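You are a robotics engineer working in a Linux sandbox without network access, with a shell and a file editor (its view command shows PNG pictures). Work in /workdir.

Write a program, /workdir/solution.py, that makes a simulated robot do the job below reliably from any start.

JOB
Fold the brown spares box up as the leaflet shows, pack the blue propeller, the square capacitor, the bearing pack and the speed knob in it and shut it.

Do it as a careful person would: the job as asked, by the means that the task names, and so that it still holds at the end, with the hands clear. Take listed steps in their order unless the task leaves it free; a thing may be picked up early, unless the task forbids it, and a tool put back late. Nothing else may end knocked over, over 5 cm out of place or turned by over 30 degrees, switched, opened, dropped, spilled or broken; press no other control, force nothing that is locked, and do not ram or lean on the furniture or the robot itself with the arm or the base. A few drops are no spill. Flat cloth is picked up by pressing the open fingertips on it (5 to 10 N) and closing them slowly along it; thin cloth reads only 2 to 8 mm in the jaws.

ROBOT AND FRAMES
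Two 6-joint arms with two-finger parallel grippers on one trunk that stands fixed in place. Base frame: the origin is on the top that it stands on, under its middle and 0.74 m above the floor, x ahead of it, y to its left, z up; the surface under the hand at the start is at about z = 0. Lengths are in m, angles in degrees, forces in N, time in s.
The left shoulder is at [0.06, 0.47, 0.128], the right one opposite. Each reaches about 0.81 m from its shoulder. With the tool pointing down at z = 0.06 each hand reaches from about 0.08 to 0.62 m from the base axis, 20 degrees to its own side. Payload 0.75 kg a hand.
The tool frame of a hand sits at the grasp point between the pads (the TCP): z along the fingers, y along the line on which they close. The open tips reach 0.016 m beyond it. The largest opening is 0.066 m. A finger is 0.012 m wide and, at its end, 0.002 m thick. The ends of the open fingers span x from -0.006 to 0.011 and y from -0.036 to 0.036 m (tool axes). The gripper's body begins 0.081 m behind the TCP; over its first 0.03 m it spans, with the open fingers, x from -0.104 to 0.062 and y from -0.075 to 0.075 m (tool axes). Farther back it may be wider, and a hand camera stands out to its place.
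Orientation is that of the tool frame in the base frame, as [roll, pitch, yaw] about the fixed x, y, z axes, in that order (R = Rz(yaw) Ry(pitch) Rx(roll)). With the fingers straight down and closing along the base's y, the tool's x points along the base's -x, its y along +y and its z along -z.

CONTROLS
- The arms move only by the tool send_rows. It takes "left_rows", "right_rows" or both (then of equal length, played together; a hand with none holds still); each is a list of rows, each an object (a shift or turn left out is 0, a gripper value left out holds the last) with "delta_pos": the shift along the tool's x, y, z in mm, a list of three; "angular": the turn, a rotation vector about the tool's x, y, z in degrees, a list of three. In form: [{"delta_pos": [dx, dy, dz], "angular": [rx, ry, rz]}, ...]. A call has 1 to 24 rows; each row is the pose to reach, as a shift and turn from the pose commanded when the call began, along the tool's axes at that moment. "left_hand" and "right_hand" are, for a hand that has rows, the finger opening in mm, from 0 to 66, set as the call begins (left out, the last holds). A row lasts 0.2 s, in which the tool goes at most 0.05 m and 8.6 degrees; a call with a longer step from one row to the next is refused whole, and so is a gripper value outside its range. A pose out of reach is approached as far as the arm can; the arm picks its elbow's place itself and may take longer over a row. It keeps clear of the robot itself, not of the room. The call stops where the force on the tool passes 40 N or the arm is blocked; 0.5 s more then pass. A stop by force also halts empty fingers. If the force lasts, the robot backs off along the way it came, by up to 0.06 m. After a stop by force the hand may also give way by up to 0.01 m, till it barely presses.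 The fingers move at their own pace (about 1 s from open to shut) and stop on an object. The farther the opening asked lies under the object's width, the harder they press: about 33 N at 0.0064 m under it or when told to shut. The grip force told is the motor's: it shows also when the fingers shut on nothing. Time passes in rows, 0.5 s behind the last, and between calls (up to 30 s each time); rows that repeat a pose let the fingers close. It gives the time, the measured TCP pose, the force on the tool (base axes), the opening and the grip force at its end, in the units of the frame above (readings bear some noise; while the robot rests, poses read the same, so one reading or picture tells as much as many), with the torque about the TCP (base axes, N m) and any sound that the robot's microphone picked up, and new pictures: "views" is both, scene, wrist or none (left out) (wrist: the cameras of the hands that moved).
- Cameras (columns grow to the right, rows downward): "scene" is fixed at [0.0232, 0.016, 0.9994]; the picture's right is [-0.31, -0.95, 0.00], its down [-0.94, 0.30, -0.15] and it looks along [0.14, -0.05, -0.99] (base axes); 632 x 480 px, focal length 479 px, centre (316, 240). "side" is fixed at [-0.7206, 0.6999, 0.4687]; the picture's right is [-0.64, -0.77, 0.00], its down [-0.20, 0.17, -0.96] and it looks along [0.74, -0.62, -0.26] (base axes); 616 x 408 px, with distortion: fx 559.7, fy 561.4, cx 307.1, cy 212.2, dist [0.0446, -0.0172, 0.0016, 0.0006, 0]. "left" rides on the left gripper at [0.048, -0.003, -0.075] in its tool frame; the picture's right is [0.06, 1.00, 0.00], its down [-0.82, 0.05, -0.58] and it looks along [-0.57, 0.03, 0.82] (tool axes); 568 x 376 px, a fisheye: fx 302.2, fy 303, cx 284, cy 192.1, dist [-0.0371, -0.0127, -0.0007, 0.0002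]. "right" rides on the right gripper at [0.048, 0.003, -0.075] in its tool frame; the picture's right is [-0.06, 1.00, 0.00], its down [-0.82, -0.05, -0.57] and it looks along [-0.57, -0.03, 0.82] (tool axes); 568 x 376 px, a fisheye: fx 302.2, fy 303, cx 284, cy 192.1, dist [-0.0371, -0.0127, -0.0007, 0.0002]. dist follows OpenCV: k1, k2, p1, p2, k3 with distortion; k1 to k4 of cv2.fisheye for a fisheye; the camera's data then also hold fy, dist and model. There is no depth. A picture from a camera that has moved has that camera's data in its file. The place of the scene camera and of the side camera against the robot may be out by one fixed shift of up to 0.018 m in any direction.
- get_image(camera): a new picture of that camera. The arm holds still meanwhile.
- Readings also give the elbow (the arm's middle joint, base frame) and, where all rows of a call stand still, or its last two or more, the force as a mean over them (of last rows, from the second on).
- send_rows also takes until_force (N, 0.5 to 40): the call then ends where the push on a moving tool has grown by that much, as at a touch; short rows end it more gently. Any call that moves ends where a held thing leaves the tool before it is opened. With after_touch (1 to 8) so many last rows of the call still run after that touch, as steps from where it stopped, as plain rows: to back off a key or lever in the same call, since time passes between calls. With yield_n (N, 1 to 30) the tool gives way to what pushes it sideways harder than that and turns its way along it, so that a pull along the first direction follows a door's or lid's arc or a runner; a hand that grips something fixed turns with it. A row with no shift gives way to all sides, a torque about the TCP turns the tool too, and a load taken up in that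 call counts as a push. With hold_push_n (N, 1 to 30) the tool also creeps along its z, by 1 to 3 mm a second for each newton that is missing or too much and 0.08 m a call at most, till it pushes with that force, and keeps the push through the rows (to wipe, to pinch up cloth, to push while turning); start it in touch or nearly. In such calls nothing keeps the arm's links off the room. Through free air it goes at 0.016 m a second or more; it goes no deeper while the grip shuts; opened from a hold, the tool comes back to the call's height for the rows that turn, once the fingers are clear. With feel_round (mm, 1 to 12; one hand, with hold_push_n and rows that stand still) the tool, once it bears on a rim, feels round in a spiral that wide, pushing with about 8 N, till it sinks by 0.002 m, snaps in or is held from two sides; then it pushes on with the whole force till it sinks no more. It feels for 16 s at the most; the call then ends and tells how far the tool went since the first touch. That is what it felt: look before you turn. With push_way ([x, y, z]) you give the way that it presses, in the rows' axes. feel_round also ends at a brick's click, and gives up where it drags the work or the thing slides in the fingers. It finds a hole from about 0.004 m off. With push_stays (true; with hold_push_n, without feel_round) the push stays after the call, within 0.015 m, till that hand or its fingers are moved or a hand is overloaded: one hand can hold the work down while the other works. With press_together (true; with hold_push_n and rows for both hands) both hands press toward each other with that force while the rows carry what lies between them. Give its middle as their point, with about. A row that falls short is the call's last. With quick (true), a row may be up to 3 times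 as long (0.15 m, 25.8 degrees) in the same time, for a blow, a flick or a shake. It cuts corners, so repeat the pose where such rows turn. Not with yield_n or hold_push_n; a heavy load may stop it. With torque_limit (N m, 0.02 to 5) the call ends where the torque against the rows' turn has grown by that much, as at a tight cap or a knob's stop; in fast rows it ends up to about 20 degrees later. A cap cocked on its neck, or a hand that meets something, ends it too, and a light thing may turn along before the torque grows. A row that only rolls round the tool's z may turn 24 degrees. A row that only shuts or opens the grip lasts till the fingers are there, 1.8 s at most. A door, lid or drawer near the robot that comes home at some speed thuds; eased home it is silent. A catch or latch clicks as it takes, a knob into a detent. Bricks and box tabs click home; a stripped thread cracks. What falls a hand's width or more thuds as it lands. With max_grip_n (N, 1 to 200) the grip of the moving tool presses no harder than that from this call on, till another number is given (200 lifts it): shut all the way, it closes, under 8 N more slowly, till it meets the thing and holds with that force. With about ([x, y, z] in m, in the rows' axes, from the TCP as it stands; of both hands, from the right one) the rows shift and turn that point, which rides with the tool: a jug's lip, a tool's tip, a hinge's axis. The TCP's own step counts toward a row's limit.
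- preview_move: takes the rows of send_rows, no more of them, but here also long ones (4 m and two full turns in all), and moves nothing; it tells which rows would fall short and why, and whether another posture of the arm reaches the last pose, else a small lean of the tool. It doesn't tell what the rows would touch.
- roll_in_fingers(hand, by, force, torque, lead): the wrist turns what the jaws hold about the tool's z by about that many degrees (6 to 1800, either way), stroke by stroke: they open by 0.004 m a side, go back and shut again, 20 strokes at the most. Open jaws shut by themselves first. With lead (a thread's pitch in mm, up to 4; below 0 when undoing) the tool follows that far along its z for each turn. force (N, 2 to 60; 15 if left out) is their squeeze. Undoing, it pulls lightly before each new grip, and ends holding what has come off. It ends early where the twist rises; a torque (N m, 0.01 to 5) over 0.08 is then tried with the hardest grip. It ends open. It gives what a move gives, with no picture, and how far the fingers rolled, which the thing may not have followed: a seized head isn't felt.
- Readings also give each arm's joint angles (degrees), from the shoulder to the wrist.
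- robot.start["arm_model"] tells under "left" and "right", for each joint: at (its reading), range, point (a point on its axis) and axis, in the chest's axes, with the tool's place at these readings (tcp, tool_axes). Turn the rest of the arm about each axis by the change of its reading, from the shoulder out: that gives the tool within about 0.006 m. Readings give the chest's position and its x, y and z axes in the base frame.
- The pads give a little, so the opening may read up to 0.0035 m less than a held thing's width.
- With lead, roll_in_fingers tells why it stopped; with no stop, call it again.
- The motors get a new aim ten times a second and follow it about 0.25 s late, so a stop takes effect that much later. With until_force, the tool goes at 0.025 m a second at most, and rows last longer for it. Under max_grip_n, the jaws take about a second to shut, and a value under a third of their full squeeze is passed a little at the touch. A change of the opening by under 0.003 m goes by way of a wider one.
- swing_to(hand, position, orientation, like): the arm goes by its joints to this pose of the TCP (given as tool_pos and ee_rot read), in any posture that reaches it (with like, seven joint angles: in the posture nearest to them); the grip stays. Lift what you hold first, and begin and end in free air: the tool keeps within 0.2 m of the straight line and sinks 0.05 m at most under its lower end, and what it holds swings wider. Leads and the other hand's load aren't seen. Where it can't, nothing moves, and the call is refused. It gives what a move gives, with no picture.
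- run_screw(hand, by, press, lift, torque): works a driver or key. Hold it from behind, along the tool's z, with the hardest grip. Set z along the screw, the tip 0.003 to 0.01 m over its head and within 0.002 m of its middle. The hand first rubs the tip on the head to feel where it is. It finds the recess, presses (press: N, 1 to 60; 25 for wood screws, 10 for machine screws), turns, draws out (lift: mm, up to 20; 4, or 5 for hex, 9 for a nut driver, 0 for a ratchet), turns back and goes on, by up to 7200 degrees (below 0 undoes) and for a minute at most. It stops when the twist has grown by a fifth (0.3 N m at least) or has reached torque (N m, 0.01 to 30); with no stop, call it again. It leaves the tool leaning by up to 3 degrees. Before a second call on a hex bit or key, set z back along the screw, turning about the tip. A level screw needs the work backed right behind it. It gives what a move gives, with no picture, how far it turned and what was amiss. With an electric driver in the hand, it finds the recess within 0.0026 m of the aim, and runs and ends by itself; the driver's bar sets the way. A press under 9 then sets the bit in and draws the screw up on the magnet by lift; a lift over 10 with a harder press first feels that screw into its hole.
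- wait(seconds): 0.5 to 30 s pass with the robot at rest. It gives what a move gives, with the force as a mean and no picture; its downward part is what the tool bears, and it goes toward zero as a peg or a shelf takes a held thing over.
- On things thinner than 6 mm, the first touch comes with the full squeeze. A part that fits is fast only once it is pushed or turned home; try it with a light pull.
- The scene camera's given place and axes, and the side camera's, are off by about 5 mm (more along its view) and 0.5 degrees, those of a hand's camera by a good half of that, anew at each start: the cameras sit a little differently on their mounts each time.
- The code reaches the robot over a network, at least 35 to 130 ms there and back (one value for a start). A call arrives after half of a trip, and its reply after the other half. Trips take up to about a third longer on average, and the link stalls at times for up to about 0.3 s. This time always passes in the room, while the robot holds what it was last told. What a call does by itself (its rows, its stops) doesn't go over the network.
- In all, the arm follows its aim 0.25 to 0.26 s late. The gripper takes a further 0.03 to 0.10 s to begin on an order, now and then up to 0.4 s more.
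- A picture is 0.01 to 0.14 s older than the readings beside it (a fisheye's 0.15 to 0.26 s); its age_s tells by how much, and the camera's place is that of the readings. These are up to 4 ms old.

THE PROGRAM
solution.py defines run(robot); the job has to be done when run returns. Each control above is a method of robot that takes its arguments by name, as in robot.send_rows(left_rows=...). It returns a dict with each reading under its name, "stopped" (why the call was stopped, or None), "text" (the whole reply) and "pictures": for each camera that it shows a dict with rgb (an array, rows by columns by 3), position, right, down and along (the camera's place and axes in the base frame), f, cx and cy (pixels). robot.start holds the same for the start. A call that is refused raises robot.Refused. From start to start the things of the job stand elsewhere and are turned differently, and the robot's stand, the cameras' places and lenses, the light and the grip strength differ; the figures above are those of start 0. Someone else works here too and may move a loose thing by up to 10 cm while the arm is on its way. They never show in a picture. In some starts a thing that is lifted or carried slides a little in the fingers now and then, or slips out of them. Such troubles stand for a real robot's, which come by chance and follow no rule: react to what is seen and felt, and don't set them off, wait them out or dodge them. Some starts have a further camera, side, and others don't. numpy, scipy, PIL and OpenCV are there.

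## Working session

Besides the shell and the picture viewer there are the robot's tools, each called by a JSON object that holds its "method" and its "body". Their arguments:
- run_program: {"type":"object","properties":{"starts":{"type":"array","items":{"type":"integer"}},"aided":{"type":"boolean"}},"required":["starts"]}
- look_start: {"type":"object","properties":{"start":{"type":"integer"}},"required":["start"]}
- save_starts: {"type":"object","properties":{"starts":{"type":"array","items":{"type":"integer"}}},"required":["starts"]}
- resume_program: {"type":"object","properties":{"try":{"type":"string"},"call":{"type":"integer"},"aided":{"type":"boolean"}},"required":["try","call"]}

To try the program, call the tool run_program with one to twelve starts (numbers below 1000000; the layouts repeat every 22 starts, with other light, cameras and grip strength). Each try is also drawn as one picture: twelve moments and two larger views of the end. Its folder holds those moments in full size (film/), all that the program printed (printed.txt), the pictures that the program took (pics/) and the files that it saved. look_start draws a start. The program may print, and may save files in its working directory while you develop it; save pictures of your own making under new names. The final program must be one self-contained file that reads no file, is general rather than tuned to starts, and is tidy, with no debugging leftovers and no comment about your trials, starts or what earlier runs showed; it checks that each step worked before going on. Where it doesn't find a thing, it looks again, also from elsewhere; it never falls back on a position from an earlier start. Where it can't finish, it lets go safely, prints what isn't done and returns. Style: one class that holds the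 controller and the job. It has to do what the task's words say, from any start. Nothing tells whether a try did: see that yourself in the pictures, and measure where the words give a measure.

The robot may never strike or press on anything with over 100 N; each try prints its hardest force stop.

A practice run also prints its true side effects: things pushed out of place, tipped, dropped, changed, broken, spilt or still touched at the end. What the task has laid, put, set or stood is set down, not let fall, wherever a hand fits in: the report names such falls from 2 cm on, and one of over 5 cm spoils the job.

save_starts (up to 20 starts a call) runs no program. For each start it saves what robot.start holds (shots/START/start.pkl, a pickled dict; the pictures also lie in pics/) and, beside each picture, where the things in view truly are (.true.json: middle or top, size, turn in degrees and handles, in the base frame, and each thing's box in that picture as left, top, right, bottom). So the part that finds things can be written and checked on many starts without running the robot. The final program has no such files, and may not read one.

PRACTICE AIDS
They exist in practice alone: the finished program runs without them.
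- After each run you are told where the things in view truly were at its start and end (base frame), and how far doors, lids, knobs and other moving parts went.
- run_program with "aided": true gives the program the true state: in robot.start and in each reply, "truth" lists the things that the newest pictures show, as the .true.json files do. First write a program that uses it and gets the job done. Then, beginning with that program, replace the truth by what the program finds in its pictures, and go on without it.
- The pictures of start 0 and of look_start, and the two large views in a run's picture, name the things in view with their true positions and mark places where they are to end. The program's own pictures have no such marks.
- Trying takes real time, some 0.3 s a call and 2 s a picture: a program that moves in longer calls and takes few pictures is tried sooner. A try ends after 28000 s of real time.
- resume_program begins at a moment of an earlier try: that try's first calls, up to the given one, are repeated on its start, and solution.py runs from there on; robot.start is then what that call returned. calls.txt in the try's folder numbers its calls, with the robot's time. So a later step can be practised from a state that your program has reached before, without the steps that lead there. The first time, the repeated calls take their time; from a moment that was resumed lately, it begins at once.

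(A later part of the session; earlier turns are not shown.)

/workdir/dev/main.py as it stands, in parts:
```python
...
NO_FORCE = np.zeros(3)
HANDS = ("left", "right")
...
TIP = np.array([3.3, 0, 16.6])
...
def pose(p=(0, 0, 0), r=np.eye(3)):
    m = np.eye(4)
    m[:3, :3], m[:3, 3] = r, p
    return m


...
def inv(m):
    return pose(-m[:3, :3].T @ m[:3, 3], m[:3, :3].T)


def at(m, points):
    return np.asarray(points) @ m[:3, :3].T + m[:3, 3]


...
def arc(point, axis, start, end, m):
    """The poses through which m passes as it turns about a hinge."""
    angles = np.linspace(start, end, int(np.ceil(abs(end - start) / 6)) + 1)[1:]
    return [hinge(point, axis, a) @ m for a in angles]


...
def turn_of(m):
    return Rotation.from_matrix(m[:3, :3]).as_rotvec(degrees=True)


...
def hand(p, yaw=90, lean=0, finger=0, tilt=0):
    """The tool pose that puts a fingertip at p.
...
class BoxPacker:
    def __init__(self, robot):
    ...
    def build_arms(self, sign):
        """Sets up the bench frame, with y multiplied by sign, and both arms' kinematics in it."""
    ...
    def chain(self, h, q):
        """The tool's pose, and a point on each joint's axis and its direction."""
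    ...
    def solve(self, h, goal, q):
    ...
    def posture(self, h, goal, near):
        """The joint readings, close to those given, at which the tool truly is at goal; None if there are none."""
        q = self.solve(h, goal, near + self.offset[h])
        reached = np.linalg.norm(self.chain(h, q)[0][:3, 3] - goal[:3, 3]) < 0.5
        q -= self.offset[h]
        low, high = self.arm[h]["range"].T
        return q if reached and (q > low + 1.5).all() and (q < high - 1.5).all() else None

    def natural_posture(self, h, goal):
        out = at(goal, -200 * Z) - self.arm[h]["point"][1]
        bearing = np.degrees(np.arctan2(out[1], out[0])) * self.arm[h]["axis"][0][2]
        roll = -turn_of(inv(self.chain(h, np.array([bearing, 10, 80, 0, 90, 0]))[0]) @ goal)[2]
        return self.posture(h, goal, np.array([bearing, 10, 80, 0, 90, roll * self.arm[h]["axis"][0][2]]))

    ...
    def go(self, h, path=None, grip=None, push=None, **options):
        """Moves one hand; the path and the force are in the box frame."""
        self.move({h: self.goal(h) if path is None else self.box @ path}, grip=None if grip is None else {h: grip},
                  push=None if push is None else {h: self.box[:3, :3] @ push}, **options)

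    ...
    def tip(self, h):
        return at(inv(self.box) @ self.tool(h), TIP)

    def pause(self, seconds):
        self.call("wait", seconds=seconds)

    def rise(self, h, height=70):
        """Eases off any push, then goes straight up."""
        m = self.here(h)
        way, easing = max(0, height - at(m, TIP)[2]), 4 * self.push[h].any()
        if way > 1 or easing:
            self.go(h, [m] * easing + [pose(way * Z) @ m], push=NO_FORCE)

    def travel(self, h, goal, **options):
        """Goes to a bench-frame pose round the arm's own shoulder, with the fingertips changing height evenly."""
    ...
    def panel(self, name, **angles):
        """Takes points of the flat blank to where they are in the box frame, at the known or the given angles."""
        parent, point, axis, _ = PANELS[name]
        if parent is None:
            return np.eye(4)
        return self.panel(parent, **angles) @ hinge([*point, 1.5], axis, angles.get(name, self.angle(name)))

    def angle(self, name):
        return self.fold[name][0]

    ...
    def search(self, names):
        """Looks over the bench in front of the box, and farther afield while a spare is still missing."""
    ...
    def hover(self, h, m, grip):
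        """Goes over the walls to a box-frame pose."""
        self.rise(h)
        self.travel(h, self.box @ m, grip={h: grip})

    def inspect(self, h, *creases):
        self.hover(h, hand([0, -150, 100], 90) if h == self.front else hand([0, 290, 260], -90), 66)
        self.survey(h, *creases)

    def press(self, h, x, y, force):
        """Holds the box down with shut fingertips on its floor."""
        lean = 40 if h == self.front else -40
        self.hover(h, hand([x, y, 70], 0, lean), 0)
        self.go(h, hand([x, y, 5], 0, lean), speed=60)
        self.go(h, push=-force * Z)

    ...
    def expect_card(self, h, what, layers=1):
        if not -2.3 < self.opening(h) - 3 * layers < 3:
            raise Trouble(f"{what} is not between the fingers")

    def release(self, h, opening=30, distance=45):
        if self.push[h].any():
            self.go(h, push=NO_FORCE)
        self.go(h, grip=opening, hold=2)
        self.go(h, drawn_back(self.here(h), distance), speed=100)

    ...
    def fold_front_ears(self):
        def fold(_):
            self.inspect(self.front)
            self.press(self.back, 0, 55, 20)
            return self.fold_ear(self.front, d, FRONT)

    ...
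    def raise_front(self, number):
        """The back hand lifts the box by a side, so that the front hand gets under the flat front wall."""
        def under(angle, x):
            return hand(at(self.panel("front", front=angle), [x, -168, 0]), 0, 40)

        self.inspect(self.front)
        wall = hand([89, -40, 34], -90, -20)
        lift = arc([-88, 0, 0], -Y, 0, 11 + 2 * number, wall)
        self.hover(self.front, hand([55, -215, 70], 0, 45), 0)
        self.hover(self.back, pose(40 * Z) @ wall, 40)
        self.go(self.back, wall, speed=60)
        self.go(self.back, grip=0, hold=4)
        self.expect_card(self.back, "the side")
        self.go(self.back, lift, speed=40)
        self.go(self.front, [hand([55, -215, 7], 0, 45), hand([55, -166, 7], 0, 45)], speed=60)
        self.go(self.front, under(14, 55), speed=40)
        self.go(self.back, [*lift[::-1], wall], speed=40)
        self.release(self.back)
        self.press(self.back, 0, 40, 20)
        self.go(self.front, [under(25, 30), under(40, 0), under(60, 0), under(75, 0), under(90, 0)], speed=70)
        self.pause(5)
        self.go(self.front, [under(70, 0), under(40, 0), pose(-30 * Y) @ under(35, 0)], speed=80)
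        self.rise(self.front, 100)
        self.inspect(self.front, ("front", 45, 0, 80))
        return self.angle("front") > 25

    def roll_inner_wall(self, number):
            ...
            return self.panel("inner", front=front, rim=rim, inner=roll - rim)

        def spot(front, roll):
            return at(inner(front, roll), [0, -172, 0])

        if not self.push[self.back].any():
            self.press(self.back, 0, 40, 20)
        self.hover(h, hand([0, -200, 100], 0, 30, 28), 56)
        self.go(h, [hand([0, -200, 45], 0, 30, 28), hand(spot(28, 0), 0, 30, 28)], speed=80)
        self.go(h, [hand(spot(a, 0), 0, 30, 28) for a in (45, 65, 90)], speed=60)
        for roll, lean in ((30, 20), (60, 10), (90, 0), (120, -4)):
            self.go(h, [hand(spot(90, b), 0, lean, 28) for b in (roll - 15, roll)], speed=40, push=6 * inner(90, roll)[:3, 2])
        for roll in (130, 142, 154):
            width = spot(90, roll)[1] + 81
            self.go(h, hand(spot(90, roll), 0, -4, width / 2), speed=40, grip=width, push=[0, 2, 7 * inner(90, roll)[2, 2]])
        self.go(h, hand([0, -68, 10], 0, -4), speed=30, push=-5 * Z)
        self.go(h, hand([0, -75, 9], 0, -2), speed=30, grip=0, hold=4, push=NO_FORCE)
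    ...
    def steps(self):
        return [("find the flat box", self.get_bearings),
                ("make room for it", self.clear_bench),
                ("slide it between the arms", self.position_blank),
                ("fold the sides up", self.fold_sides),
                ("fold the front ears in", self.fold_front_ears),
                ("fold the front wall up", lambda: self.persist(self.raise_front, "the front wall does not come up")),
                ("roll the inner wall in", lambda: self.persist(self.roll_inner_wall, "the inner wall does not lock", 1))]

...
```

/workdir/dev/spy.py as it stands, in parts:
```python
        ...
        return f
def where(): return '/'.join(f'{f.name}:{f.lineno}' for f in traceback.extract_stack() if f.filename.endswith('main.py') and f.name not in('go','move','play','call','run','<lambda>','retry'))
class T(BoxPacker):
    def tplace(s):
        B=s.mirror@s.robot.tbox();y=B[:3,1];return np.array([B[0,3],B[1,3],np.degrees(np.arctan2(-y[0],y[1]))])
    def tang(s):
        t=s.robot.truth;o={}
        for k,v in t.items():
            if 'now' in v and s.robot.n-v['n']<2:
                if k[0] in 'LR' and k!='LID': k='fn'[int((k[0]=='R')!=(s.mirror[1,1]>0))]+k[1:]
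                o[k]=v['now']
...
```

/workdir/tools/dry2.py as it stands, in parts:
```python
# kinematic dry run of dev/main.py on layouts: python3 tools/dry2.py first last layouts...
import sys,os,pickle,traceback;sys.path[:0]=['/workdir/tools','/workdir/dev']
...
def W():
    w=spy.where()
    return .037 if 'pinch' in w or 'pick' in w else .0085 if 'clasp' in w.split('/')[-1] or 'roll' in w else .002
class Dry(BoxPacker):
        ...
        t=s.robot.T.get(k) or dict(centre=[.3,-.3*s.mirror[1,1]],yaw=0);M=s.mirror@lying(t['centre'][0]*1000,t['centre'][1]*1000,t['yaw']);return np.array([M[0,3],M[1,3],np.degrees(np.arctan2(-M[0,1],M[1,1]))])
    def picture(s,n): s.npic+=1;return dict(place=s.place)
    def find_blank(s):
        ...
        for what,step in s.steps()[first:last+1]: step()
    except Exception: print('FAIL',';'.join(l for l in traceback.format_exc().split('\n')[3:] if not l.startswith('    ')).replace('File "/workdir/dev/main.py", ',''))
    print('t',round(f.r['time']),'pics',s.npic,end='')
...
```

```bash
cd /workdir && python3 - <<'EOF'
p=open('dev/spy.py').read()
p=p.replace("class T(BoxPacker):","Trouble.__init__=lambda s,m:Exception.__init__(s,m+' ['+'/'.join(where().split('/')[-3:])+']')\nclass T(BoxPacker):")
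p=p.replace("'<lambda>','retry'","'<lambda>','persist'")
open('dev/spy.py','w').write(p)
d=open('tools/dry2.py').read()
d=d.replace("    def picture(s,n)","""    def posture(s,h,g,n):
        q=super().posture(h,g,n)
        if q is None and 'handy' not in spy.where(): print('   no posture',s.solve(h,g,n),at(inv(s.box)@g,TIP))
        return q
    def persist(s,a,f,t=4):
        for i in range(t):
            if a(i): return
    def picture(s,n)""")
open('tools/dry2.py','w').write(d)
EOF
sed -i 's/lean = 40 if h == self.front else -40/lean = 40 if h == self.front else -32/' dev/main.py; python3 tools/dry2.py 3 6 2 7
```

```text
# 2    no posture [  79.2    0.1  117.4    0.    62.4 -222.8] [ -73. -102.   73.]
FAIL   line 956, in fold_front_ears;  File "/workdir/tools/dry2.py", line 47, in persist;  line 953, in fold;  line 933, in fold_ear;  line 849, in hover;  line 392, in travel;main.Trouble: the right hand cannot reach its pose [fold_ear:933/hover:849/travel:392];
t 137 pics 0
# 7    no posture [  79.2    0.1  117.5    0.    62.4 -222.9] [ -73. -102.   73.]
FAIL   line 956, in fold_front_ears;  File "/workdir/tools/dry2.py", line 47, in persist;  line 953, in fold;  line 933, in fold_ear;  line 849, in hover;  line 392, in travel;main.Trouble: the left hand cannot reach its pose [fold_ear:933/hover:849/travel:392];
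t 136 pics 0
```

```bash
cd /workdir && cat > /tmp/t.py <<'EOF'
import sys,pickle;sys.path.insert(0,'/workdir/dev')
from main import *
class R: start=pickle.load(open('/workdir/shots/2/start.pkl','rb'))
s=BoxPacker(R)
for sg in (1,-1):
  s.build_arms(sg)
  for h in HANDS:
    m0,_,w=s.chain(h,np.array([30,10,80,0,90,0.]));m1=s.chain(h,np.array([30,10,80,0,90,20.]))[0]
    print(sg,h,s.arm[h]['axis'][0],turn_of(inv(m0)@m1).round(1),w[5]@m0[:3,2])
EOF
python3 /tmp/t.py
```

```text
1 left [ 0.  0. -1.] [ -0.  -0. -20.] -0.9999996788038096
1 right [0. 0. 1.] [ 0.  0. 20.] 0.9999996741774368
-1 left [0. 0. 1.] [ 0. -0. 20.] 0.9999996788038096
-1 right [ 0.  0. -1.] [ -0.   0. -20.] -0.9999996741774368
```

```bash
cd /workdir && sed -i 's/roll = -turn_of(inv(self.chain/roll = turn_of(inv(self.chain/' dev/main.py; python3 tools/dry2.py 3 6 2 7; python3 tools/dry2.py 0 2 3; tools/m "3,6,load='054_start7',watch=('pinch_side','raise_front')"
```

```text
# 2 t 255 pics 0
    arms=11 fold_front_ears:956/fold:953/fold_ear:937
    arms=15 fold_front_ears:956/fold:953/fold_ear:939
    table/shoulder=6 raise_front:979
    table/shoulder=2 roll_inner_wall:998
# 7 t 255 pics 0
    arms=11 fold_front_ears:956/fold:953/fold_ear:937
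    arms=15 fold_front_ears:956/fold:953/fold_ear:939
    table/shoulder=6 raise_front:979
    table/shoulder=2 roll_inner_wall:998

# 3 views 10 views 23 t 207 pics 35
```

```bash
cd /workdir && sed -i 's/self.press(self.back, 0, 55, 20)/self.press(self.back, 0, 68, 20)/; s/hand(\[0, -200, 45\], 0, 30, 28), hand(spot(28, 0)/hand([0, -200, 53], 0, 30, 28), hand(spot(34, 0)/; s/return self.angle("front") > 25/return self.angle("front") > 37/' dev/main.py; python3 tools/dry2.py 3 6 2
```

```text
# 2 t 255 pics 0
    table/shoulder=6 raise_front:979
    table/shoulder=5 roll_inner_wall:998
```

{"method": "resume_program", "body": {"try": "054_start7", "call": 167, "aided": true}}

```text
start 7: the program ran to its end; ended at 685 s after 374 calls; force stops 0; side effects: spares box is still touched; picture: runs/055_start7/film.png
truly, at the start (base frame, m): brown spares box middle [0.056, -0.184, 0.002], turned -174.0 degrees; blue propeller middle [0.238, 0.221, 0.01], turned -103.0 degrees; brown spares box inside top [0.056, -0.185, 0.003], turned -174.0 degrees; square capacitor middle [0.035, 0.174, 0.009], turned -134.0 degrees; bearing pack middle [0.184, 0.355, 0.009], turned -24.0 degrees; speed knob middle [0.127, 0.255, 0.009], turned 18.0 degrees; brown spares box left lid wing middle [0.176, -0.377, 0.002], turned to 0.0 degrees (shut 90.0, open 0.0); marker pen middle [0.48, 0.35, 0.009], turned -78.0 degrees; brown spares box left back ear middle [0.176, -0.275, 0.002], turned to 0.0 degrees (shut 90.0, open 0.0); leaflet middle [0.442, -0.115, 0.133], turned -97.0 degrees; brown spares box lid middle [0.076, -0.384, 0.002], turned to 0.0 degrees (shut 90.0, open 0.0); desk calendar middle [0.56, 0.21, 0.065], turned -98.0 degrees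; brown spares box left side middle [0.166, -0.173, 0.002], turned to 0.0 degrees (shut 90.0, open 0.0); brown spares box back wall middle [0.066, -0.286, 0.002], turned to -0.0 degrees (shut 90.0, open 0.0)
truly, at the end (base frame, m): brown spares box middle [0.181, -0.035, 0.001], turned 178.0 degrees; blue propeller middle [0.284, 0.307, 0.01], turned -98.0 degrees; brown spares box inside top [0.181, -0.037, 0.003], turned 178.0 degrees; square capacitor middle [0.061, 0.269, 0.009], turned -134.0 degrees; bearing pack middle [0.184, 0.355, 0.009], turned -24.0 degrees; speed knob middle [0.15, 0.296, 0.009], turned 17.0 degrees; brown spares box back wall middle [0.177, -0.138, 0.002], turned to 0.1 degrees (shut 90.0, open 0.0); brown spares box left side middle [0.27, -0.038, 0.025], turned to 82.5 degrees (shut 90.0, open 0.0); brown spares box right side middle [0.091, -0.032, 0.025], turned to 83.1 degrees (shut 90.0, open 0.0); brown spares box inner wall middle [0.186, 0.122, 0.002], turned to 0.8 degrees (shut 90.0, open 0.0); brown spares box left back ear middle [0.267, -0.141, 0.025], turned to -0.3 degrees (shut 90.0, open 0.0); brown spares box right back ear middle [0.088, -0.135, 0.025], turned to -0.6 degrees (shut 90.0, open 0.0); brown spares box wall top middle [0.185, 0.095, 0.002], turned to 0.6 degrees (shut 90.0, open 0.0); brown spares box left front ear middle [0.244, 0.037, 0.029], turned to 93.6 degrees (shut 90.0, open 0.0); brown spares box right front ear middle [0.123, 0.041, 0.029], turned to 93.3 degrees (shut 90.0, open 0.0); brown spares box front wall middle [0.184, 0.068, 0.002], turned to 0.2 degrees (shut 90.0, open 0.0)
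truly, parts that move: brown spares box left lid wing turns from 90 (shut) to 0 (open) degrees: 0 at the start, 0 to 0.2 on the way, 0.1 at the end; brown spares box left back ear turns from 90 (shut) to 0 (open) degrees: 0 at the start, -10.6 to 0.2 on the way, -0.3 at the end; brown spares box lid turns from 90 (shut) to 0 (open) degrees: 0 at the start, -0.2 to 0.1 on the way, -0 at the end; brown spares box left side turns from 90 (shut) to 0 (open) degrees: 0 at the start, 0 to 139.6 on the way, 82.5 at the end; brown spares box back wall turns from 90 (shut) to 0 (open) degrees: -0 at the start, -0.6 to 0.6 on the way, 0.1 at the end; brown spares box right lid wing turns from 90 (shut) to 0 (open) degrees: 0 at the start, 0 to 0.1 on the way, 0.1 at the end; brown spares box right back ear turns from 90 (shut) to 0 (open) degrees: 0 at the start, -13.3 to 0.4 on the way, -0.6 at the end; brown spares box inner wall turns from 90 (shut) to 0 (open) degrees: 0 at the start, 0 to 6.7 on the way, 0.8 at the end
```

```bash
cd /workdir && tools/o | cut -c1-170 | head -90
```

```text
== 055_start7
171 survey [96 97] side1~-1 err [-0.9 -1.   0.1] 
178 pinch_side:897 tip [ 116.1 -144.1   31.3] d [ 2.1 -0.1  1.3] w 44.0 err [-1.  -1.1  0.1] 
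181 survey [93 97] err [-1.  -1.   0.2] 
184 feel_bench:864 tip [ 115.7 -144.8    9. ] d [ 1.7 -0.8  1. ] w 44.0 err [-0.9 -1.   0.1] 
187 feel_bench:865 tip [ 115.2 -144.9   -0.5] d [ 1.3 -0.9  2.5] w 44.0 err [-0.9 -1.   0.1] 
187 bench z -0.5
190 pinch_side:900 tip [ 108.1 -133.1    0.7] d [-1.4 -0.1  0.2] w 44.0 err [-0.9 -1.   0.2] 
193 pinch_side:902 tip [ 108.6 -132.2   -0.5] d [-0.9  0.8  0. ] w 44.0 err [-0.9 -1.   0.2] 
196 pinch_side:903 tip [ 107.8 -132.5   -0.6] d [-1.7  0.5 -0.1] w 36.3 err [-0.7 -1.   0.2] 
199 pinch_side:907 tip [ 106.3 -132.7   10.7] d [-1.3  0.3 -0.1] w 35.5 err [-0.9 -1.2  0.1] fS=27
202 release:875 tip [ 108.3 -132.5   12.2] d [0.7 0.5 1.4] w 41.8 err [-0.8 -1.2  0.1] fS=22
205 release:876 tip [  87.6 -133.2   46.5] d [-1.2 -0.2  0.4] w 41.4 err [-0.8 -1.2  0.1] 
213 paused tip [ 34.4 -43.4  25.9] d [2.5 1.6 1.9] w 52.2 err [-0.5 -1.1  0.1] fBE=-11 fS=140 fFE=-11
219 survey [96 97] side1~83 err [-1.1 -0.9  0. ] fBE=-0 fS=82 fFE=-1
223 survey [96 97] side-1~1 err [-1.  -0.7  0.1] 
231 pinch_side:897 tip [-114.9 -144.2   31.3] d [-0.9 -0.2  1.3] w 43.7 err [-0.7 -1.7  0.1] 
234 survey [93 97] err [-0.7 -1.1  0.2] 
237 feel_bench:864 tip [-116.4 -144.5    8.2] d [-2.4 -0.5  0.2] w 43.7 err [-0.7 -1.1  0.2] 
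240 feel_bench:865 tip [-116.4 -143.7   -0. ] d [-2.4  0.3  3. ] w 43.7 err [-0.7 -1.1  0.2] 
240 bench z -0.0
243 pinch_side:900 tip [-108.5 -135.4    0.3] d [ 1.  -2.4 -0.7] w 43.7 err [-0.7 -1.1  0.2] 
246 pinch_side:902 tip [-108.6 -134.4    0.4] d [ 0.9 -1.4  0.4] w 43.7 err [-0.7 -1.1  0.2] 
249 pinch_side:903 tip [-111.  -133.9    0.2] d [-1.5 -0.9  0.2] w 34.0 err [ 0.6 -0.8  0.8] 
252 pinch_side:907 tip [-109.3 -134.1   11.4] d [-1.9 -1.1  0.1] w 33.7 err [ 0.6 -0.8  0.8] nS=27
255 release:875 tip [-109.8 -133.8   11.7] d [-2.4 -0.8  0.5] w 41.8 err [ 0.6 -0.8  0.8] nS=22
258 release:876 tip [ -88.3 -134.9   44.8] d [ 0.3 -1.9 -1.7] w 41.8 err [ 0.6 -0.8  0.8] 
266 paused tip [-37.8 -43.3  24.6] d [-6.   1.7  0.6] w 52.9 err [ 0.1 -1.1  0.6] nBE=-13 nFE=-13 nS=141
272 survey [96 98] side-1~85 err [-0.7 -1.   0.1] nBE=-1 nFE=-1 nS=83
== 3 fold the sides up @272 t=397 real=116
276 survey [96 98] err [-0.6 -1.   0.1] 
283 card? the ear w 1.9
287 paused tip [ 70.3 -34.1  32.8] d [-2.2  1.3 -0.2] w 1.9 err [ 0.2 -1.9  0.3] fS=89 fFE=159
288 card? the ear w 1.9
294 survey [96 98] ear1-1~92 err [-0.9 -1.   0. ] fS=83 fFE=94
298 survey [96 98] err [-1.  -1.1  0. ] 
306 card? the ear w 1.9
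310 paused tip [-70.6 -37.   32.9] d [ 2.  -1.6 -0.1] w 1.9 err [-1.8 -1.9 -1. ] nFE=158 nS=89
311 card? the ear w 1.9
317 survey [96 97] ear-1-1~92 err [-0.8 -1.2  0.1] nFE=94 nS=84
== 4 fold the front ears in @317 t=476 real=180
321 survey [96 97] err [-0.7 -1.2  0.1] 
325 rise:386 tip [ 1.  67.  70.9] d [ 0.8 -0.3  0.9] w 0.0 err [-0.7 -1.6  0. ] 
329 raise_front:968 tip [ 90.1 -40.2  35.5] d [ 1.1 -0.2  1.5] w 40.0 err [-0.7 -1.6  0.1] 
332 raise_front:969 tip [ 88.8 -40.1  34.8] d [-0.2 -0.1  0.8] w 1.9 err [-3.2 -1.4 -0.1] fS=89
332 card? the side w 1.9
335 raise_front:971 tip [ 78.8 -41.6  67.7] d [-0.4 -1.6  0.5] w 1.9 err [-1.3  0.  -0.2] tilt9 
338 raise_front:972 tip [  55.1 -170.5    3.9] d [ 0.1 -4.5 -3.1] w 0.0 err [-2.2 -3.3 -0.1] tilt10 
341 raise_front:973 tip [  55.8 -170.2   17.7] d [ 0.8 -4.4 -3.9] w 0.0 err [-4.8 -4.6 -0.3] tilt10 IW=3 WT=4 FW=6
344 raise_front:974 tip [ 89.5 -40.4  37. ] d [ 0.5 -0.4  3. ] w 1.9 err [-4.8 -2.4  0.8] IW=6 WT=8 FW=14
347 release:875 tip [ 90.4 -40.4  35.9] d [ 1.4 -0.4  1.9] w 30.0 err [ -3.1 -15.2   0.5] fS=83 IW=1 WT=1 FW=-0
350 release:876 tip [ 90.3 -24.8  78.1] d [ 1.3 -0.2  1.8] w 30.0 err [ -3.  -15.2   0.4] 
354 press:859 tip [-0.3 39.1  6. ] d [-0.3 -0.9  1. ] w 0.0 err [ -3.1 -15.2   0.5] 
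357 press:860 tip [-1.  40.1  2.3] d [-1.   0.1 -2.7] w 0.0 err [ -2.9 -15.3   0.4] 
360 raise_front:977 tip [  0.5 -80.9  89.5] d [ 0.5 -0.2 -0.8] w 0.0 err [ -2.8 -15.4   0.4] 
363 paused tip [  1.3 -79.6  91. ] d [1.3 1.1 0.7] w 0.0 err [ -2.8 -15.4   0.4] 
366 raise_front:979 tip [   1.2 -182.2   52. ] d [1.2 0.6 0.8] w 0.0 err [ -2.8 -15.5   0.4] 
369 rise:386 tip [   1.2 -183.9  100.9] d [ 1.2 -1.1  0.9] w 0.0 err [ -2.8 -15.5   0.4] 
373 survey [95 97] front~1 err [-1.  -1.3 -0. ] 
377 survey [96 97] err [-0.7 -1.2  0. ] 
381 rise:386 tip [-5.6 24.7 70.7] d [-2.4 -1.1  0.7] w 0.0 err [-0.3 -1.8  0.1] 
385 raise_front:968 tip [ 90.4 -39.7  36.7] d [1.4 0.3 2.7] w 40.0 err [-0.3 -1.8  0.1] 
388 raise_front:969 tip [ 89.4 -40.   35.3] d [0.4 0.  1.3] w 1.9 err [-3.5 -1.9  0.1] fS=89
388 card? the side w 1.9
391 raise_front:971 tip [ 75.7 -41.1  73.2] d [-1.1 -1.1  0.2] w 1.9 err [ 0. -1. -0.] tilt11 
394 raise_front:972 tip [  55.  -169.1    6. ] d [ 0.  -3.1 -1. ] w 0.0 err [-0.6 -2.3 -0.1] tilt11 
397 raise_front:973 tip [  54.6 -169.4   18.4] d [-0.4 -3.7 -3.1] w 0.0 err [-2.2 -3.6 -0.2] tilt11 WT=4 FW=6
400 raise_front:974 tip [ 88.  -41.1  36. ] d [-1.  -1.1  2. ] w 1.9 err [-3.5 -2.3  1. ] IW=7 WT=8 FW=14
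403 release:875 tip [ 90.  -42.4  36.4] d [ 1.  -2.4  2.4] w 30.0 err [ -0.8 -17.3   0.6] fS=83 IW=1 WT=0 FW=0
406 release:876 tip [ 89.9 -24.9  76.7] d [ 0.9 -0.3  0.4] w 30.0 err [ -0.8 -17.3   0.6] 
410 press:859 tip [-0.  39.3  5.4] d [-0.  -0.7  0.4] w 0.0 err [ -0.8 -17.3   0.6] 
413 press:860 tip [-0.2 40.5  2.2] d [-0.2  0.5 -2.8] w 0.0 err [ -0.8 -17.5   0.6] 
416 raise_front:977 tip [  0.5 -83.1  90.2] d [ 0.5 -2.4 -0.1] w 0.0 err [ -0.8 -17.4   0.6] 
419 paused tip [  0.3 -81.9  91. ] d [ 0.3 -1.2  0.7] w 0.0 err [ -0.8 -17.3   0.6] 
422 raise_front:979 tip [  -0.  -181.6   52.1] d [-0.   1.2  0.9] w 0.0 err [ -0.8 -17.3   0.6] 
425 rise:386 tip [   0.4 -183.5   99.2] d [ 0.4 -0.7 -0.8] w 0.0 err [ -0.8 -17.3   0.6] 
429 survey [96 97] front~1 err [-0.8 -1.1  0. ] 
433 survey [96 97] err [-0.8 -1.1  0. ] 
437 rise:386 tip [-2.2 22.4 72.1] d [-1.1 -1.4  2.1] w 0.0 err [-0.1 -1.9  0.1] 
441 raise_front:968 tip [ 91.  -40.7  34.9] d [ 2.  -0.7  0.9] w 40.0 err [-0.1 -1.9  0.1] 
444 raise_front:969 tip [ 89.7 -41.   34.2] d [ 0.7 -1.   0.2] w 1.9 err [-4.  -1.5  0. ] fS=89
444 card? the side w 1.9
447 raise_front:971 tip [ 73.4 -40.9  80.5] d [-0.7 -0.9  1.8] w 1.9 err [ 0.2 -1.5 -0.1] tilt13 
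450 raise_front:972 tip [  54.5 -167.     6.5] d [-0.5 -1.  -0.5] w 0.0 err [ 0.1 -1.9 -0.2] tilt14 
453 raise_front:973 tip [  54.3 -168.2   18.4] d [-0.7 -2.4 -3.1] w 0.0 err [-1.1 -2.8 -0.5] tilt14 FW=6
456 raise_front:974 tip [ 88.2 -41.1  36.3] d [-0.8 -1.1  2.3] w 1.9 err [-3.6 -2.9  1. ] tilt1 IW=7 WT=8 FW=14
459 release:875 tip [ 89.4 -41.8  36.4] d [ 0.4 -1.8  2.4] w 30.0 err [ -1.4 -17.3   0.5] fS=83 IW=1 WT=0 FW=-0
462 release:876 tip [ 89.1 -24.9  77.2] d [ 0.1 -0.3  0.9] w 30.0 err [ -1.4 -17.3   0.5] 
466 press:859 tip [ 1.3 39.8  6.3] d [ 1.3 -0.2  1.3] w 0.0 err [ -1.3 -17.2   0.4] 
469 press:860 tip [-0.7 40.8  2.3] d [-0.7  0.8 -2.7] w 0.0 err [ -1.3 -17.5   0.4] 
```

```bash
cd /workdir && cat > tools/rep.py <<'EOF'
import re
def method(name,new,path='/workdir/dev/main.py'):
    """replace method `name` by text new"""
    s=open(path).read();i=s.index(f'    def {name}(');m=re.search(r'\n\n(    def |    @|    # --|\ndef )',s[i:]);open(path,'w').write(s[:i]+new.strip('\n')+s[i+m.start():])
def sub(a,b,path='/workdir/dev/main.py',n=1):
    s=open(path).read();assert s.count(a)==n,(s.count(a),a);open(path,'w').write(s.replace(a,b))
EOF
PYTHONPATH=tools python3 - <<'EOF'
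from rep import *
method('raise_front','''
    def under_front(self, angle, x=0):
        return hand(at(self.panel("front", front=angle), [x, -168, 0]), 0, 40)

    def scoop_front(self, number):
        """The back hand tips the box up by a side, so that the front hand gets under the flat front wall."""
        wall = hand([88, 0, 34], -90, -25)
        lift = arc([-88, 0, 0], -Y, 0, 13 + number, wall)
        self.hover(self.front, hand([68, -215, 70], 0, 45), 0)
        self.hover(self.back, pose(40 * Z) @ wall, 40)
        self.go(self.back, wall, speed=60)
        self.go(self.back, grip=0, hold=4)
        self.expect_card(self.back, "the side")
        self.go(self.back, lift, speed=40)
        self.go(self.front, [hand([68, -215, 7], 0, 45), hand([68, -166, 7], 0, 45)], speed=60)
        self.go(self.back, [*lift[::-1], wall], speed=40)
        self.go(self.back, push=-16 * Z)
        self.go(self.front, [self.under_front(a, 68) for a in (15, 30, 45, 60)], speed=50)
        self.pause(5)
        self.go(self.front, [self.under_front(30, 68), hand([68, -205, 40], 0, 40)], speed=80)
        self.release(self.back)
        self.inspect(self.front, ("front", 25, 0, 60))

    def raise_front(self, number):
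        h = self.front
        self.inspect(h, ("front", self.angle("front"), 0, 80))
        if self.angle("front") < 14:
            self.scoop_front(number)
        self.press(self.back, 0, 40, 20)
        self.hover(h, hand([0, -200, 100], 0, 40), 0)
        self.go(h, [hand([0, -195, 8], 0, 40), *map(self.under_front, (6, 20, 40, 60, 75, 90))], speed=70)
        self.pause(6)
        self.go(h, [self.under_front(70), self.under_front(40), hand([0, -190, 50], 0, 40)], speed=80)
        self.inspect(h, ("front", 45, 0, 80))
        return self.angle("front") > 37
''')
sub('''        self.rise(h)
        self.travel(h, self.box @ m, grip={h: grip})''','''        self.rise(h, np.clip(at(m, TIP)[2], 70, 150))
        self.travel(h, self.box @ m, grip={h: grip})''')
EOF
python3 tools/dry2.py 5 6 2;  tools/m "5,6,load='055_start7',watch=('roll',)"
```

```text
# 2 t 112 pics 0
    table/shoulder=-12 raise_front:987
    table/shoulder=2 raise_front:989
    table/shoulder=5 roll_inner_wall:1007
```

{"method": "resume_program", "body": {"try": "055_start7", "call": 317, "aided": true}}

```text
start 7: the program ran to its end; ended at 598 s after 101 calls; force stops 0; side effects: none; picture: runs/056_start7/film.png
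truly, at the start (base frame, m): brown spares box middle [0.056, -0.184, 0.002], turned -174.0 degrees; blue propeller middle [0.238, 0.221, 0.01], turned -103.0 degrees; brown spares box inside top [0.056, -0.185, 0.003], turned -174.0 degrees; square capacitor middle [0.035, 0.174, 0.009], turned -134.0 degrees; bearing pack middle [0.184, 0.355, 0.009], turned -24.0 degrees; speed knob middle [0.127, 0.255, 0.009], turned 18.0 degrees; brown spares box left lid wing middle [0.176, -0.377, 0.002], turned to 0.0 degrees (shut 90.0, open 0.0); marker pen middle [0.48, 0.35, 0.009], turned -78.0 degrees; brown spares box left back ear middle [0.176, -0.275, 0.002], turned to 0.0 degrees (shut 90.0, open 0.0); leaflet middle [0.442, -0.115, 0.133], turned -97.0 degrees; brown spares box lid middle [0.076, -0.384, 0.002], turned to 0.0 degrees (shut 90.0, open 0.0); desk calendar middle [0.56, 0.21, 0.065], turned -98.0 degrees; brown spares box left side middle [0.166, -0.173, 0.002], turned to 0.0 degrees (shut 90.0, open 0.0); brown spares box back wall middle [0.066, -0.286, 0.002], turned to -0.0 degrees (shut 90.0, open 0.0)
truly, at the end (base frame, m): brown spares box middle [0.179, 0.029, 0.002], turned 177.0 degrees; blue propeller middle [0.276, 0.294, 0.01], turned -103.0 degrees; brown spares box inside top [0.179, 0.027, 0.003], turned 177.0 degrees; square capacitor middle [0.061, 0.269, 0.009], turned -134.0 degrees; bearing pack middle [0.184, 0.355, 0.009], turned -24.0 degrees; speed knob middle [0.15, 0.296, 0.009], turned 17.0 degrees; brown spares box wall top middle [0.186, 0.137, 0.042], turned to 51.8 degrees (shut 90.0, open 0.0); brown spares box inner wall middle [0.184, 0.114, 0.051], turned to 63.5 degrees (shut 90.0, open 0.0); brown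 spares box front wall middle [0.185, 0.123, 0.02], turned to 50.7 degrees (shut 90.0, open 0.0); brown spares box back wall middle [0.173, -0.074, 0.002], turned to -0.1 degrees (shut 90.0, open 0.0); brown spares box left front ear middle [0.244, 0.101, 0.028], turned to 90.0 degrees (shut 90.0, open 0.0); brown spares box left back ear middle [0.262, -0.079, 0.025], turned to -0.4 degrees (shut 90.0, open 0.0); brown spares box right front ear middle [0.124, 0.108, 0.029], turned to 90.3 degrees (shut 90.0, open 0.0); brown spares box right back ear middle [0.084, -0.068, 0.025], turned to -0.7 degrees (shut 90.0, open 0.0); brown spares box lid middle [0.168, -0.172, 0.002], turned to 0.0 degrees (shut 90.0, open 0.0); brown spares box left lid wing middle [0.268, -0.181, 0.002], turned to 0.1 degrees (shut 90.0, open 0.0)
truly, parts that move: brown spares box left lid wing turns from 90 (shut) to 0 (open) degrees: 0 at the start, 0 to 0.2 on the way, 0.1 at the end; brown spares box left back ear turns from 90 (shut) to 0 (open) degrees: 0 at the start, -10.6 to 0.2 on the way, -0.4 at the end; brown spares box lid turns from 90 (shut) to 0 (open) degrees: 0 at the start, -0.2 to 0 on the way, 0 at the end; brown spares box left side turns from 90 (shut) to 0 (open) degrees: 0 at the start, 0 to 139.6 on the way, 90.2 at the end; brown spares box back wall turns from 90 (shut) to 0 (open) degrees: -0 at the start, -0.2 to 0.4 on the way, -0.1 at the end; brown spares box lid flap turns from 90 (shut) to 0 (open) degrees: 0 at the start, 0 to 0 on the way, 0 at the end; brown spares box inner wall turns from 90 (shut) to 0 (open) degrees: 0.1 at the start, 0.1 to 110.4 on the way, 63.5 at the end; brown spares box wall top turns from 90 (shut) to 0 (open) degrees: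 -0.1 at the start, -0.1 to 98 on the way, 51.8 at the end
```

```bash
cd /workdir && tools/o | cut -c1-170 | head -60
```

```text
== 056_start7
321 survey [96 97] front~0 err [-0.8 -1.2  0.1] 
326 card? the side w 1.9
334 paused tip [  69.1 -126.3   77.6] d [ 1.1 -1.4 -0. ] w 0.0 err [-2.7 -3.3  0.7] fS=89 IW=7 WT=8 FW=51
343 survey [96 97] front~28 err [-0.7 -0.9  0.1] fS=83 IW=1 WT=1 FW=26
351 paused tip [  0.4 -81.   89.1] d [ 0.4 -0.3 -1.2] w 0.0 err [-0.6 -1.   0.1] IW=5 WT=6 FW=84
357 survey [96 97] front~48 err [-1.  -1.   0.1] IW=1 WT=1 FW=46
== 5 fold the front wall up @357 t=551 real=55
361 roll_inner_wall:1007 tip [  -1.5 -181.7   37.6] d [-1.5 -0.5 -0.6] w 55.9 err [-1.  -1.   0.1] 
364 roll_inner_wall:1008 tip [   0.1 -106.4   79.1] d [ 0.1 -1.4 -1.2] w 55.9 err [-0.9 -1.   0.1] FW=86
367 roll_inner_wall:1010 tip [ -0.7 -84.8  80.3] d [-0.7  1.2  0.2] w 55.9 err [-1. -1.  0.] IW=12 WT=14 fFE=106 FW=92 nFE=108
370 roll_inner_wall:1010 tip [ -0.6 -68.5  70.8] d [-0.6  1.5  0.9] w 56.2 err [-1.1 -1.   0.1] WT=42
373 roll_inner_wall:1010 tip [ -1.1 -64.7  50.3] d [-1.1 -1.9 -3. ] w 56.2 err [-0.9 -0.9  0. ] fS=88 WT=81 fFE=102 FW=89 nFE=100 nS=88
376 roll_inner_wall:1010 tip [ -0.9 -67.3  36.1] d [-0.9 -0.7  3.1] w 55.9 err [-0.9 -0.9  0.1] fS=92 IW=38 fFE=99 nFE=98 nS=91
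379 roll_inner_wall:1013 tip [ -1.1 -61.   25.2] d [-1.1  0.6 -1.6] w 38.9 err [-1.  -1.   0.1] WT=96 fFE=90 nFE=90
382 roll_inner_wall:1013 tip [ -1.  -64.3  19.2] d [-1.   0.1 -1.6] w 33.3 err [-1.  -0.9  0.1] IW=48
385 roll_inner_wall:1013 tip [ -1.  -65.9  15.3] d [-1.   1.8 -0.8] w 26.6 err [-1.1 -0.9  0.1] IW=56
388 roll_inner_wall:1014 tip [ -1.  -65.8  11. ] d [-1.   2.2  1. ] w 27.0 err [-1.1 -1.   0.1] 
391 roll_inner_wall:1015 tip [ -1.  -74.2  13.3] d [-1.   0.8  4.3] w 8.1 err [-1. -1.  0.] fS=88 IW=110 WT=70 nS=88
394 paused tip [ -1.  -74.3  13.3] d [-1.   0.7  4.3] w 8.1 err [-1.  -0.9 -0. ] 
394 card? the rolled front wall w 8.1
397 roll_inner_wall:1018 tip [  0.3 -75.1  13. ] d [ 0.3 -0.1  4. ] w 40.3 err [-1. -1. -0.] 
400 rise:386 tip [ -0.4 -76.7  89.1] d [-0.4 -1.7 -0.9] w 40.3 err [-1. -1. -0.] 
403 rise:386 tip [ -1.3  41.  101.4] d [-1.5  1.   1.4] w 0.0 err [-0.8 -1.4  0. ] fS=85 IW=63 WT=52 fFE=88 FW=52 nS=85
408 roll_inner_wall:1022 tip [ -0.6 -70.   55.9] d [-0.6  2.   2.9] w 20.4 err [-0.8 -1.4 -0. ] 
411 roll_inner_wall:1023 tip [ -1.5 -71.3  51.1] d [-1.5  0.7 -1.9] w 20.0 err [-0.7 -1.3 -0. ] fS=90 IW=70 nS=90
414 rise:386 tip [ -1.3 -72.3 100.4] d [-1.3 -0.3  0.4] w 20.4 err [0.  0.8 0.1] IW=64 nS=84
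418 survey [95 97] front~49 err [-1.1 -0.6  0. ] 
FAIL @ 418   line 1038, in <lambda>;  line 417, in persist;main.Trouble: the inner wall does not lock [];
04:52:21
```

```bash
cd /workdir && grep -h -E "clamp|6s| open r| free r|seat|click" runs/03[0-4]*/out.txt | cut -c1-220 | head -30; tools/v -n 3 -s .6 -r 056* left | tail -1; ls runs/056_start7/pics | grep left.png | tr '\n' ' '
```

```text
165 t=235 free r tip [   3.3 -144.6   55.6] err [-0.   0.7  0.4] F [ 1.8  4.3 -0.5] w 0.0 box [183.   -4.6  -1. ] -1.1 t0 RFE=89 FW=47 RS=83 LFE=89 LS=83
165 t=235 free r tip [   4.  -144.4   56.2] err [0.7 0.9 1. ] F [ 1.4  3.7 -0.5] w 0.0 box [183.4  -4.7  -1. ] -1.0 t0 RFE=89 FW=47 RS=83 LFE=89 LS=83
191 t=252 clamp r tip [  5.4 -71.7  32.5] err [ 2.1  4.1 17.9] F [-0.7 -1.7  8.7] w 15.4 box [183.7  -4.3   0. ] -0.9 t0 IW=60 RFE=90 WT=97 FW=90 RS=91 LFE=90 LS=91
195 t=258 open r tip [  6.3 -69.   32.4] err [ 3.   6.8 17.8] F [-0.6  1.   4.2] w 40.4 box [183.7  -4.2   0. ] -0.8 t0 IW=45 RFE=89 WT=86 FW=87 RS=89 LFE=89 LS=89
194 t=256 clamp r tip [  4.8 -67.8  24.7] err [ 1.5  7.9 11.1] F [0.6 6.5 0.5] w 13.9 box [183.5   0.7   0. ] -0.2 t0 IW=91 RFE=90 WT=77 FW=89 RS=88 LFE=90 LS=88
198 t=262 open r tip [  4.5 -69.5  24. ] err [ 1.2  6.3 10.4] F [0.1 5.1 0.1] w 40.5 box [183.4  -3.5   0. ] -0.2 t0 IW=70 RFE=89 WT=74 FW=87 RS=88 LFE=89 LS=88
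185 t=255 clamp r tip [  2.8 -74.3   7.2] err [-0.5  0.7 -2.4] F [ 0.7  8.6 -3.6] w 8.3 box [183.5  -4.1   1.4] -0.4 t1 IW=110 RFE=90 WT=71 FW=90 RS=88 LFE=90 LS=88
188 t=262 6s r tip [  2.9 -74.9   7.7] err [-0.4  0.1 -1.9] F [ 0.7  4.9 -3.5] w 8.3 box [183.4  -4.9   1.8] -0.3 t1 IW=110 RFE=90 WT=71 FW=90 RS=88 LFE=90 LS=88
191 t=264 open r tip [  3.  -75.2   8.7] err [-0.3 -0.2 -0.9] F [ 0.5  5.6 -0.5] w 40.2 box [183.5  -5.    0. ] -0.3 t0 IW=108 RFE=90 WT=71 FW=90 RS=88 LFE=90 LS=88
195 t=267 free r tip [  3.3 -75.2  89.6] err [ 0.  -0.2 -1. ] F [-0.8  0.2 -3. ] w 40.2 box [183.5  -4.8   0. ] -0.3 t0 IW=107 RFE=90 WT=71 FW=90 RS=88 LFE=90 LS=88
   TEXT 198 ['heard: click, click'] [-0.4, -0.4, -2.9] [0.5, 2.6, 12.2]
200 t=273 seat6 r tip [ -0.9 -70.   52.6] err [-0.9  0.7 -1. ] F [ 0.5  2.6 12.2] w 20.3 box [183.5  -4.6   0. ] -0.3 t0 IW=98 RFE=90 WT=80 FW=90 RS=89 LFE=90 LS=89
203 t=275 seat14 r tip [ -0.9 -70.2  52.5] err [-0.9  0.5 -1.1] F [ 0.3  2.4 18.8] w 20.3 box [183.5  -4.8   0. ] -0.3 t0 IW=97 RFE=90 WT=82 FW=90 RS=89 LFE=90 LS=89
206 t=276 seat24 r tip [ -1.  -70.2  51.4] err [-1.   0.5 -2.2] F [ 1.6  3.3 26.4] w 20.3 box [183.5  -4.9   0. ] -0.3 t0 IW=89 RFE=90 WT=90 FW=90 RS=89 LFE=90 LS=89
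209 t=278 free r tip [ -0.1 -70.6  68.9] err [-0.1  0.1 -1.7] F [-0.3 -0.  -2.4] w 20.3 box [181.9 -11.    0. ] -0.6 t0 IW=89 RFE=90 WT=90 FW=89 RS=89 LFE=90 LS=89
== DONE seat at call 209
/workdir/runs/056_start7 23 (1808, 1023, 3)
362_left.png 376_left.png 385_left.png 393_left.png 399_left.png 403_left.png 406_left.png 409_left.png 412_left.png 415_left.png 418_left.png 421_left.png 424_left.png 427_left.png 430_left.png 433_left.png 436_left.png 439_left.png 442_left.png 450_left.png 453_left.png 456_left.png 460_left.png 
```

```bash
cd /workdir && tools/v -n 2 -s 1 -r 056* 362_left 399_left 442_left 460_left
```

```text
/workdir/runs/056_start7 4 (752, 1136, 3)
```

View /workdir/view/a.png

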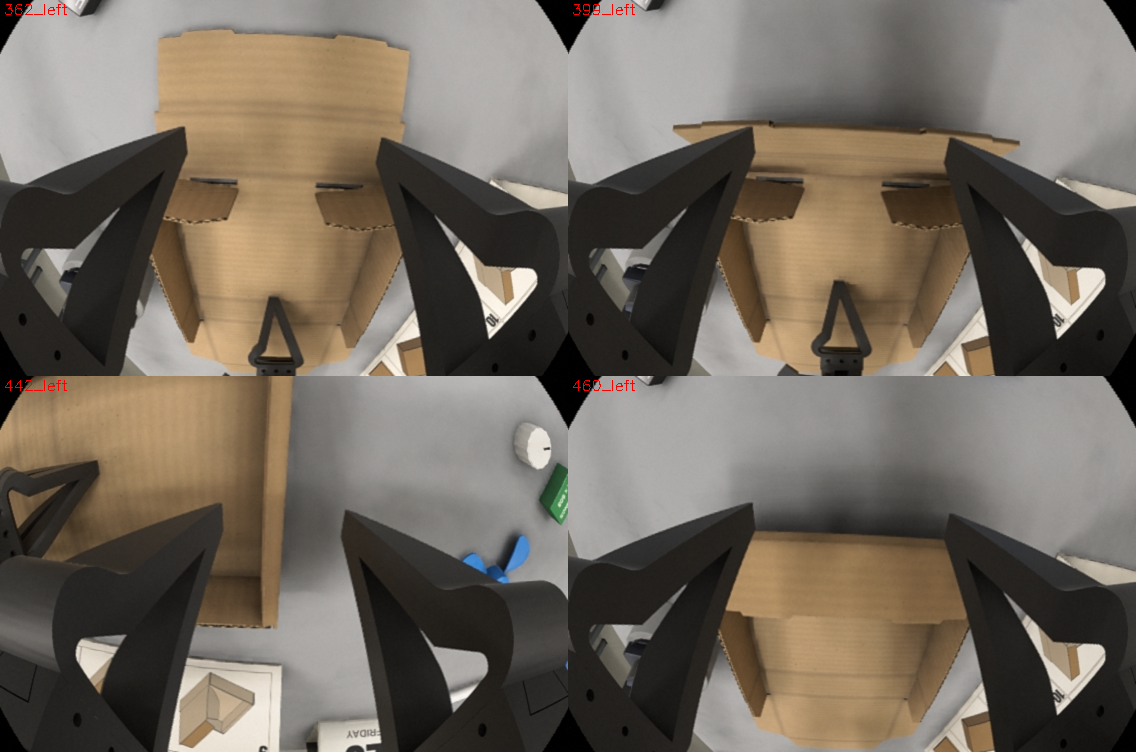

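```bash
cd /workdir && PYTHONPATH=tools python3 - <<'EOF'
from rep import *
method('roll_inner_wall','''
    def roll_inner_wall(self):
        """Rolls the inner wall over the ears with one finger and draws it against the front wall."""
        h = self.front

        def inner(front, roll):
            rim = min(95, max(roll / 2, 0.9 * roll - 12))
            return self.panel("inner", front=front, rim=rim, inner=roll - rim)

        def spot(front, roll):
            return at(inner(front, roll), [0, -172, 0])

        if self.angle("rim") < 20:
            self.hover(h, hand([0, -200, 100], 0, 30, 28), 56)
            self.go(h, [hand([0, -200, 53], 0, 30, 28), hand(spot(34, 0), 0, 30, 28)], speed=80)
            self.go(h, [hand(spot(a, 0), 0, 30, 28) for a in (45, 65, 90)], speed=60)
            for roll, lean in ((30, 20), (60, 10), (90, 0), (120, -4)):
                self.go(h, [hand(spot(90, b), 0, lean, 28) for b in (roll - 15, roll)], speed=40,
                        push=6 * inner(90, roll)[:3, 2])
        else:
            self.hover(h, hand([0, -135, 80], 0, 50, -22), 44)
            self.go(h, [hand([0, y, z], 0, lean, -22) for y, z, lean in
                        ((-135, 30, 50), (-105, 32, 50), (-83, 37, 50), (-83, 37, 25), (-83, 37, -4))], speed=50)
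        for roll in (130, 142, 154):
            width = spot(90, roll)[1] + 81
            self.go(h, hand(spot(90, roll), 0, -4, width / 2), speed=40, grip=width, push=[0, 2, 7 * inner(90, roll)[2, 2]])
        self.fold["rim"][0], self.fold["inner"][0] = 52, 60
        self.go(h, hand([0, -68, 10], 0, -4), speed=30, push=-5 * Z)
        self.go(h, hand([0, -75, 9], 0, -2), speed=30, grip=0, hold=4, push=NO_FORCE)
        self.pause(4)
        self.expect_card(h, "the rolled front wall", 3)

    def lock_front_wall(self, number):
        """Strokes the rolled wall downward until its tabs click, then presses them home."""
        h = self.front
        if number:
            self.inspect(h, ("front", 50, 40, 90))
            self.press(self.back, 0, 40, 20)
        self.clicked = False
        self.roll_inner_wall()
        for width in (7.5, 6.5, 5.5):
            if not self.clicked:
                self.go(h, push=NO_FORCE, grip=12, hold=3)
                self.go(h, hand([0, -75.8, 30], 0), speed=30)
                self.go(h, grip=width, hold=3)
                self.go(h, hand([0, -75.8, 22], 0), speed=10, push=-16 * Z)
        self.go(h, push=NO_FORCE, grip=30, hold=3)
        self.hover(h, hand([0, -74, 70], 90), 20)
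        self.go(h, hand([0, -74, 53], 90), speed=40)
        self.go(h, push=-25 * Z)
        seated = 48 < self.tip(h)[2] < 53
        self.inspect(h, ("front", 90, 40, 90))
        self.fold["rim"][0] = self.fold["inner"][0] = 90
        return seated and self.angle("front") > 80
''')
sub('self.persist(self.roll_inner_wall, "the inner wall does not lock", 1)','self.persist(self.lock_front_wall, "the inner wall does not lock")')
EOF
sed -i "s/or 'roll' in w else/or 'roll' in w or 'lock' in w else/" tools/dry2.py; python3 tools/dry2.py 5 6 2;  tools/m "6,6,load='056_start7',watch=('lock',)"
```

```text
# 2 t 218 pics 0
    table/shoulder=-12 raise_front:987
    table/shoulder=2 raise_front:989
    table/shoulder=5 lock_front_wall:1031/roll_inner_wall:1006
```

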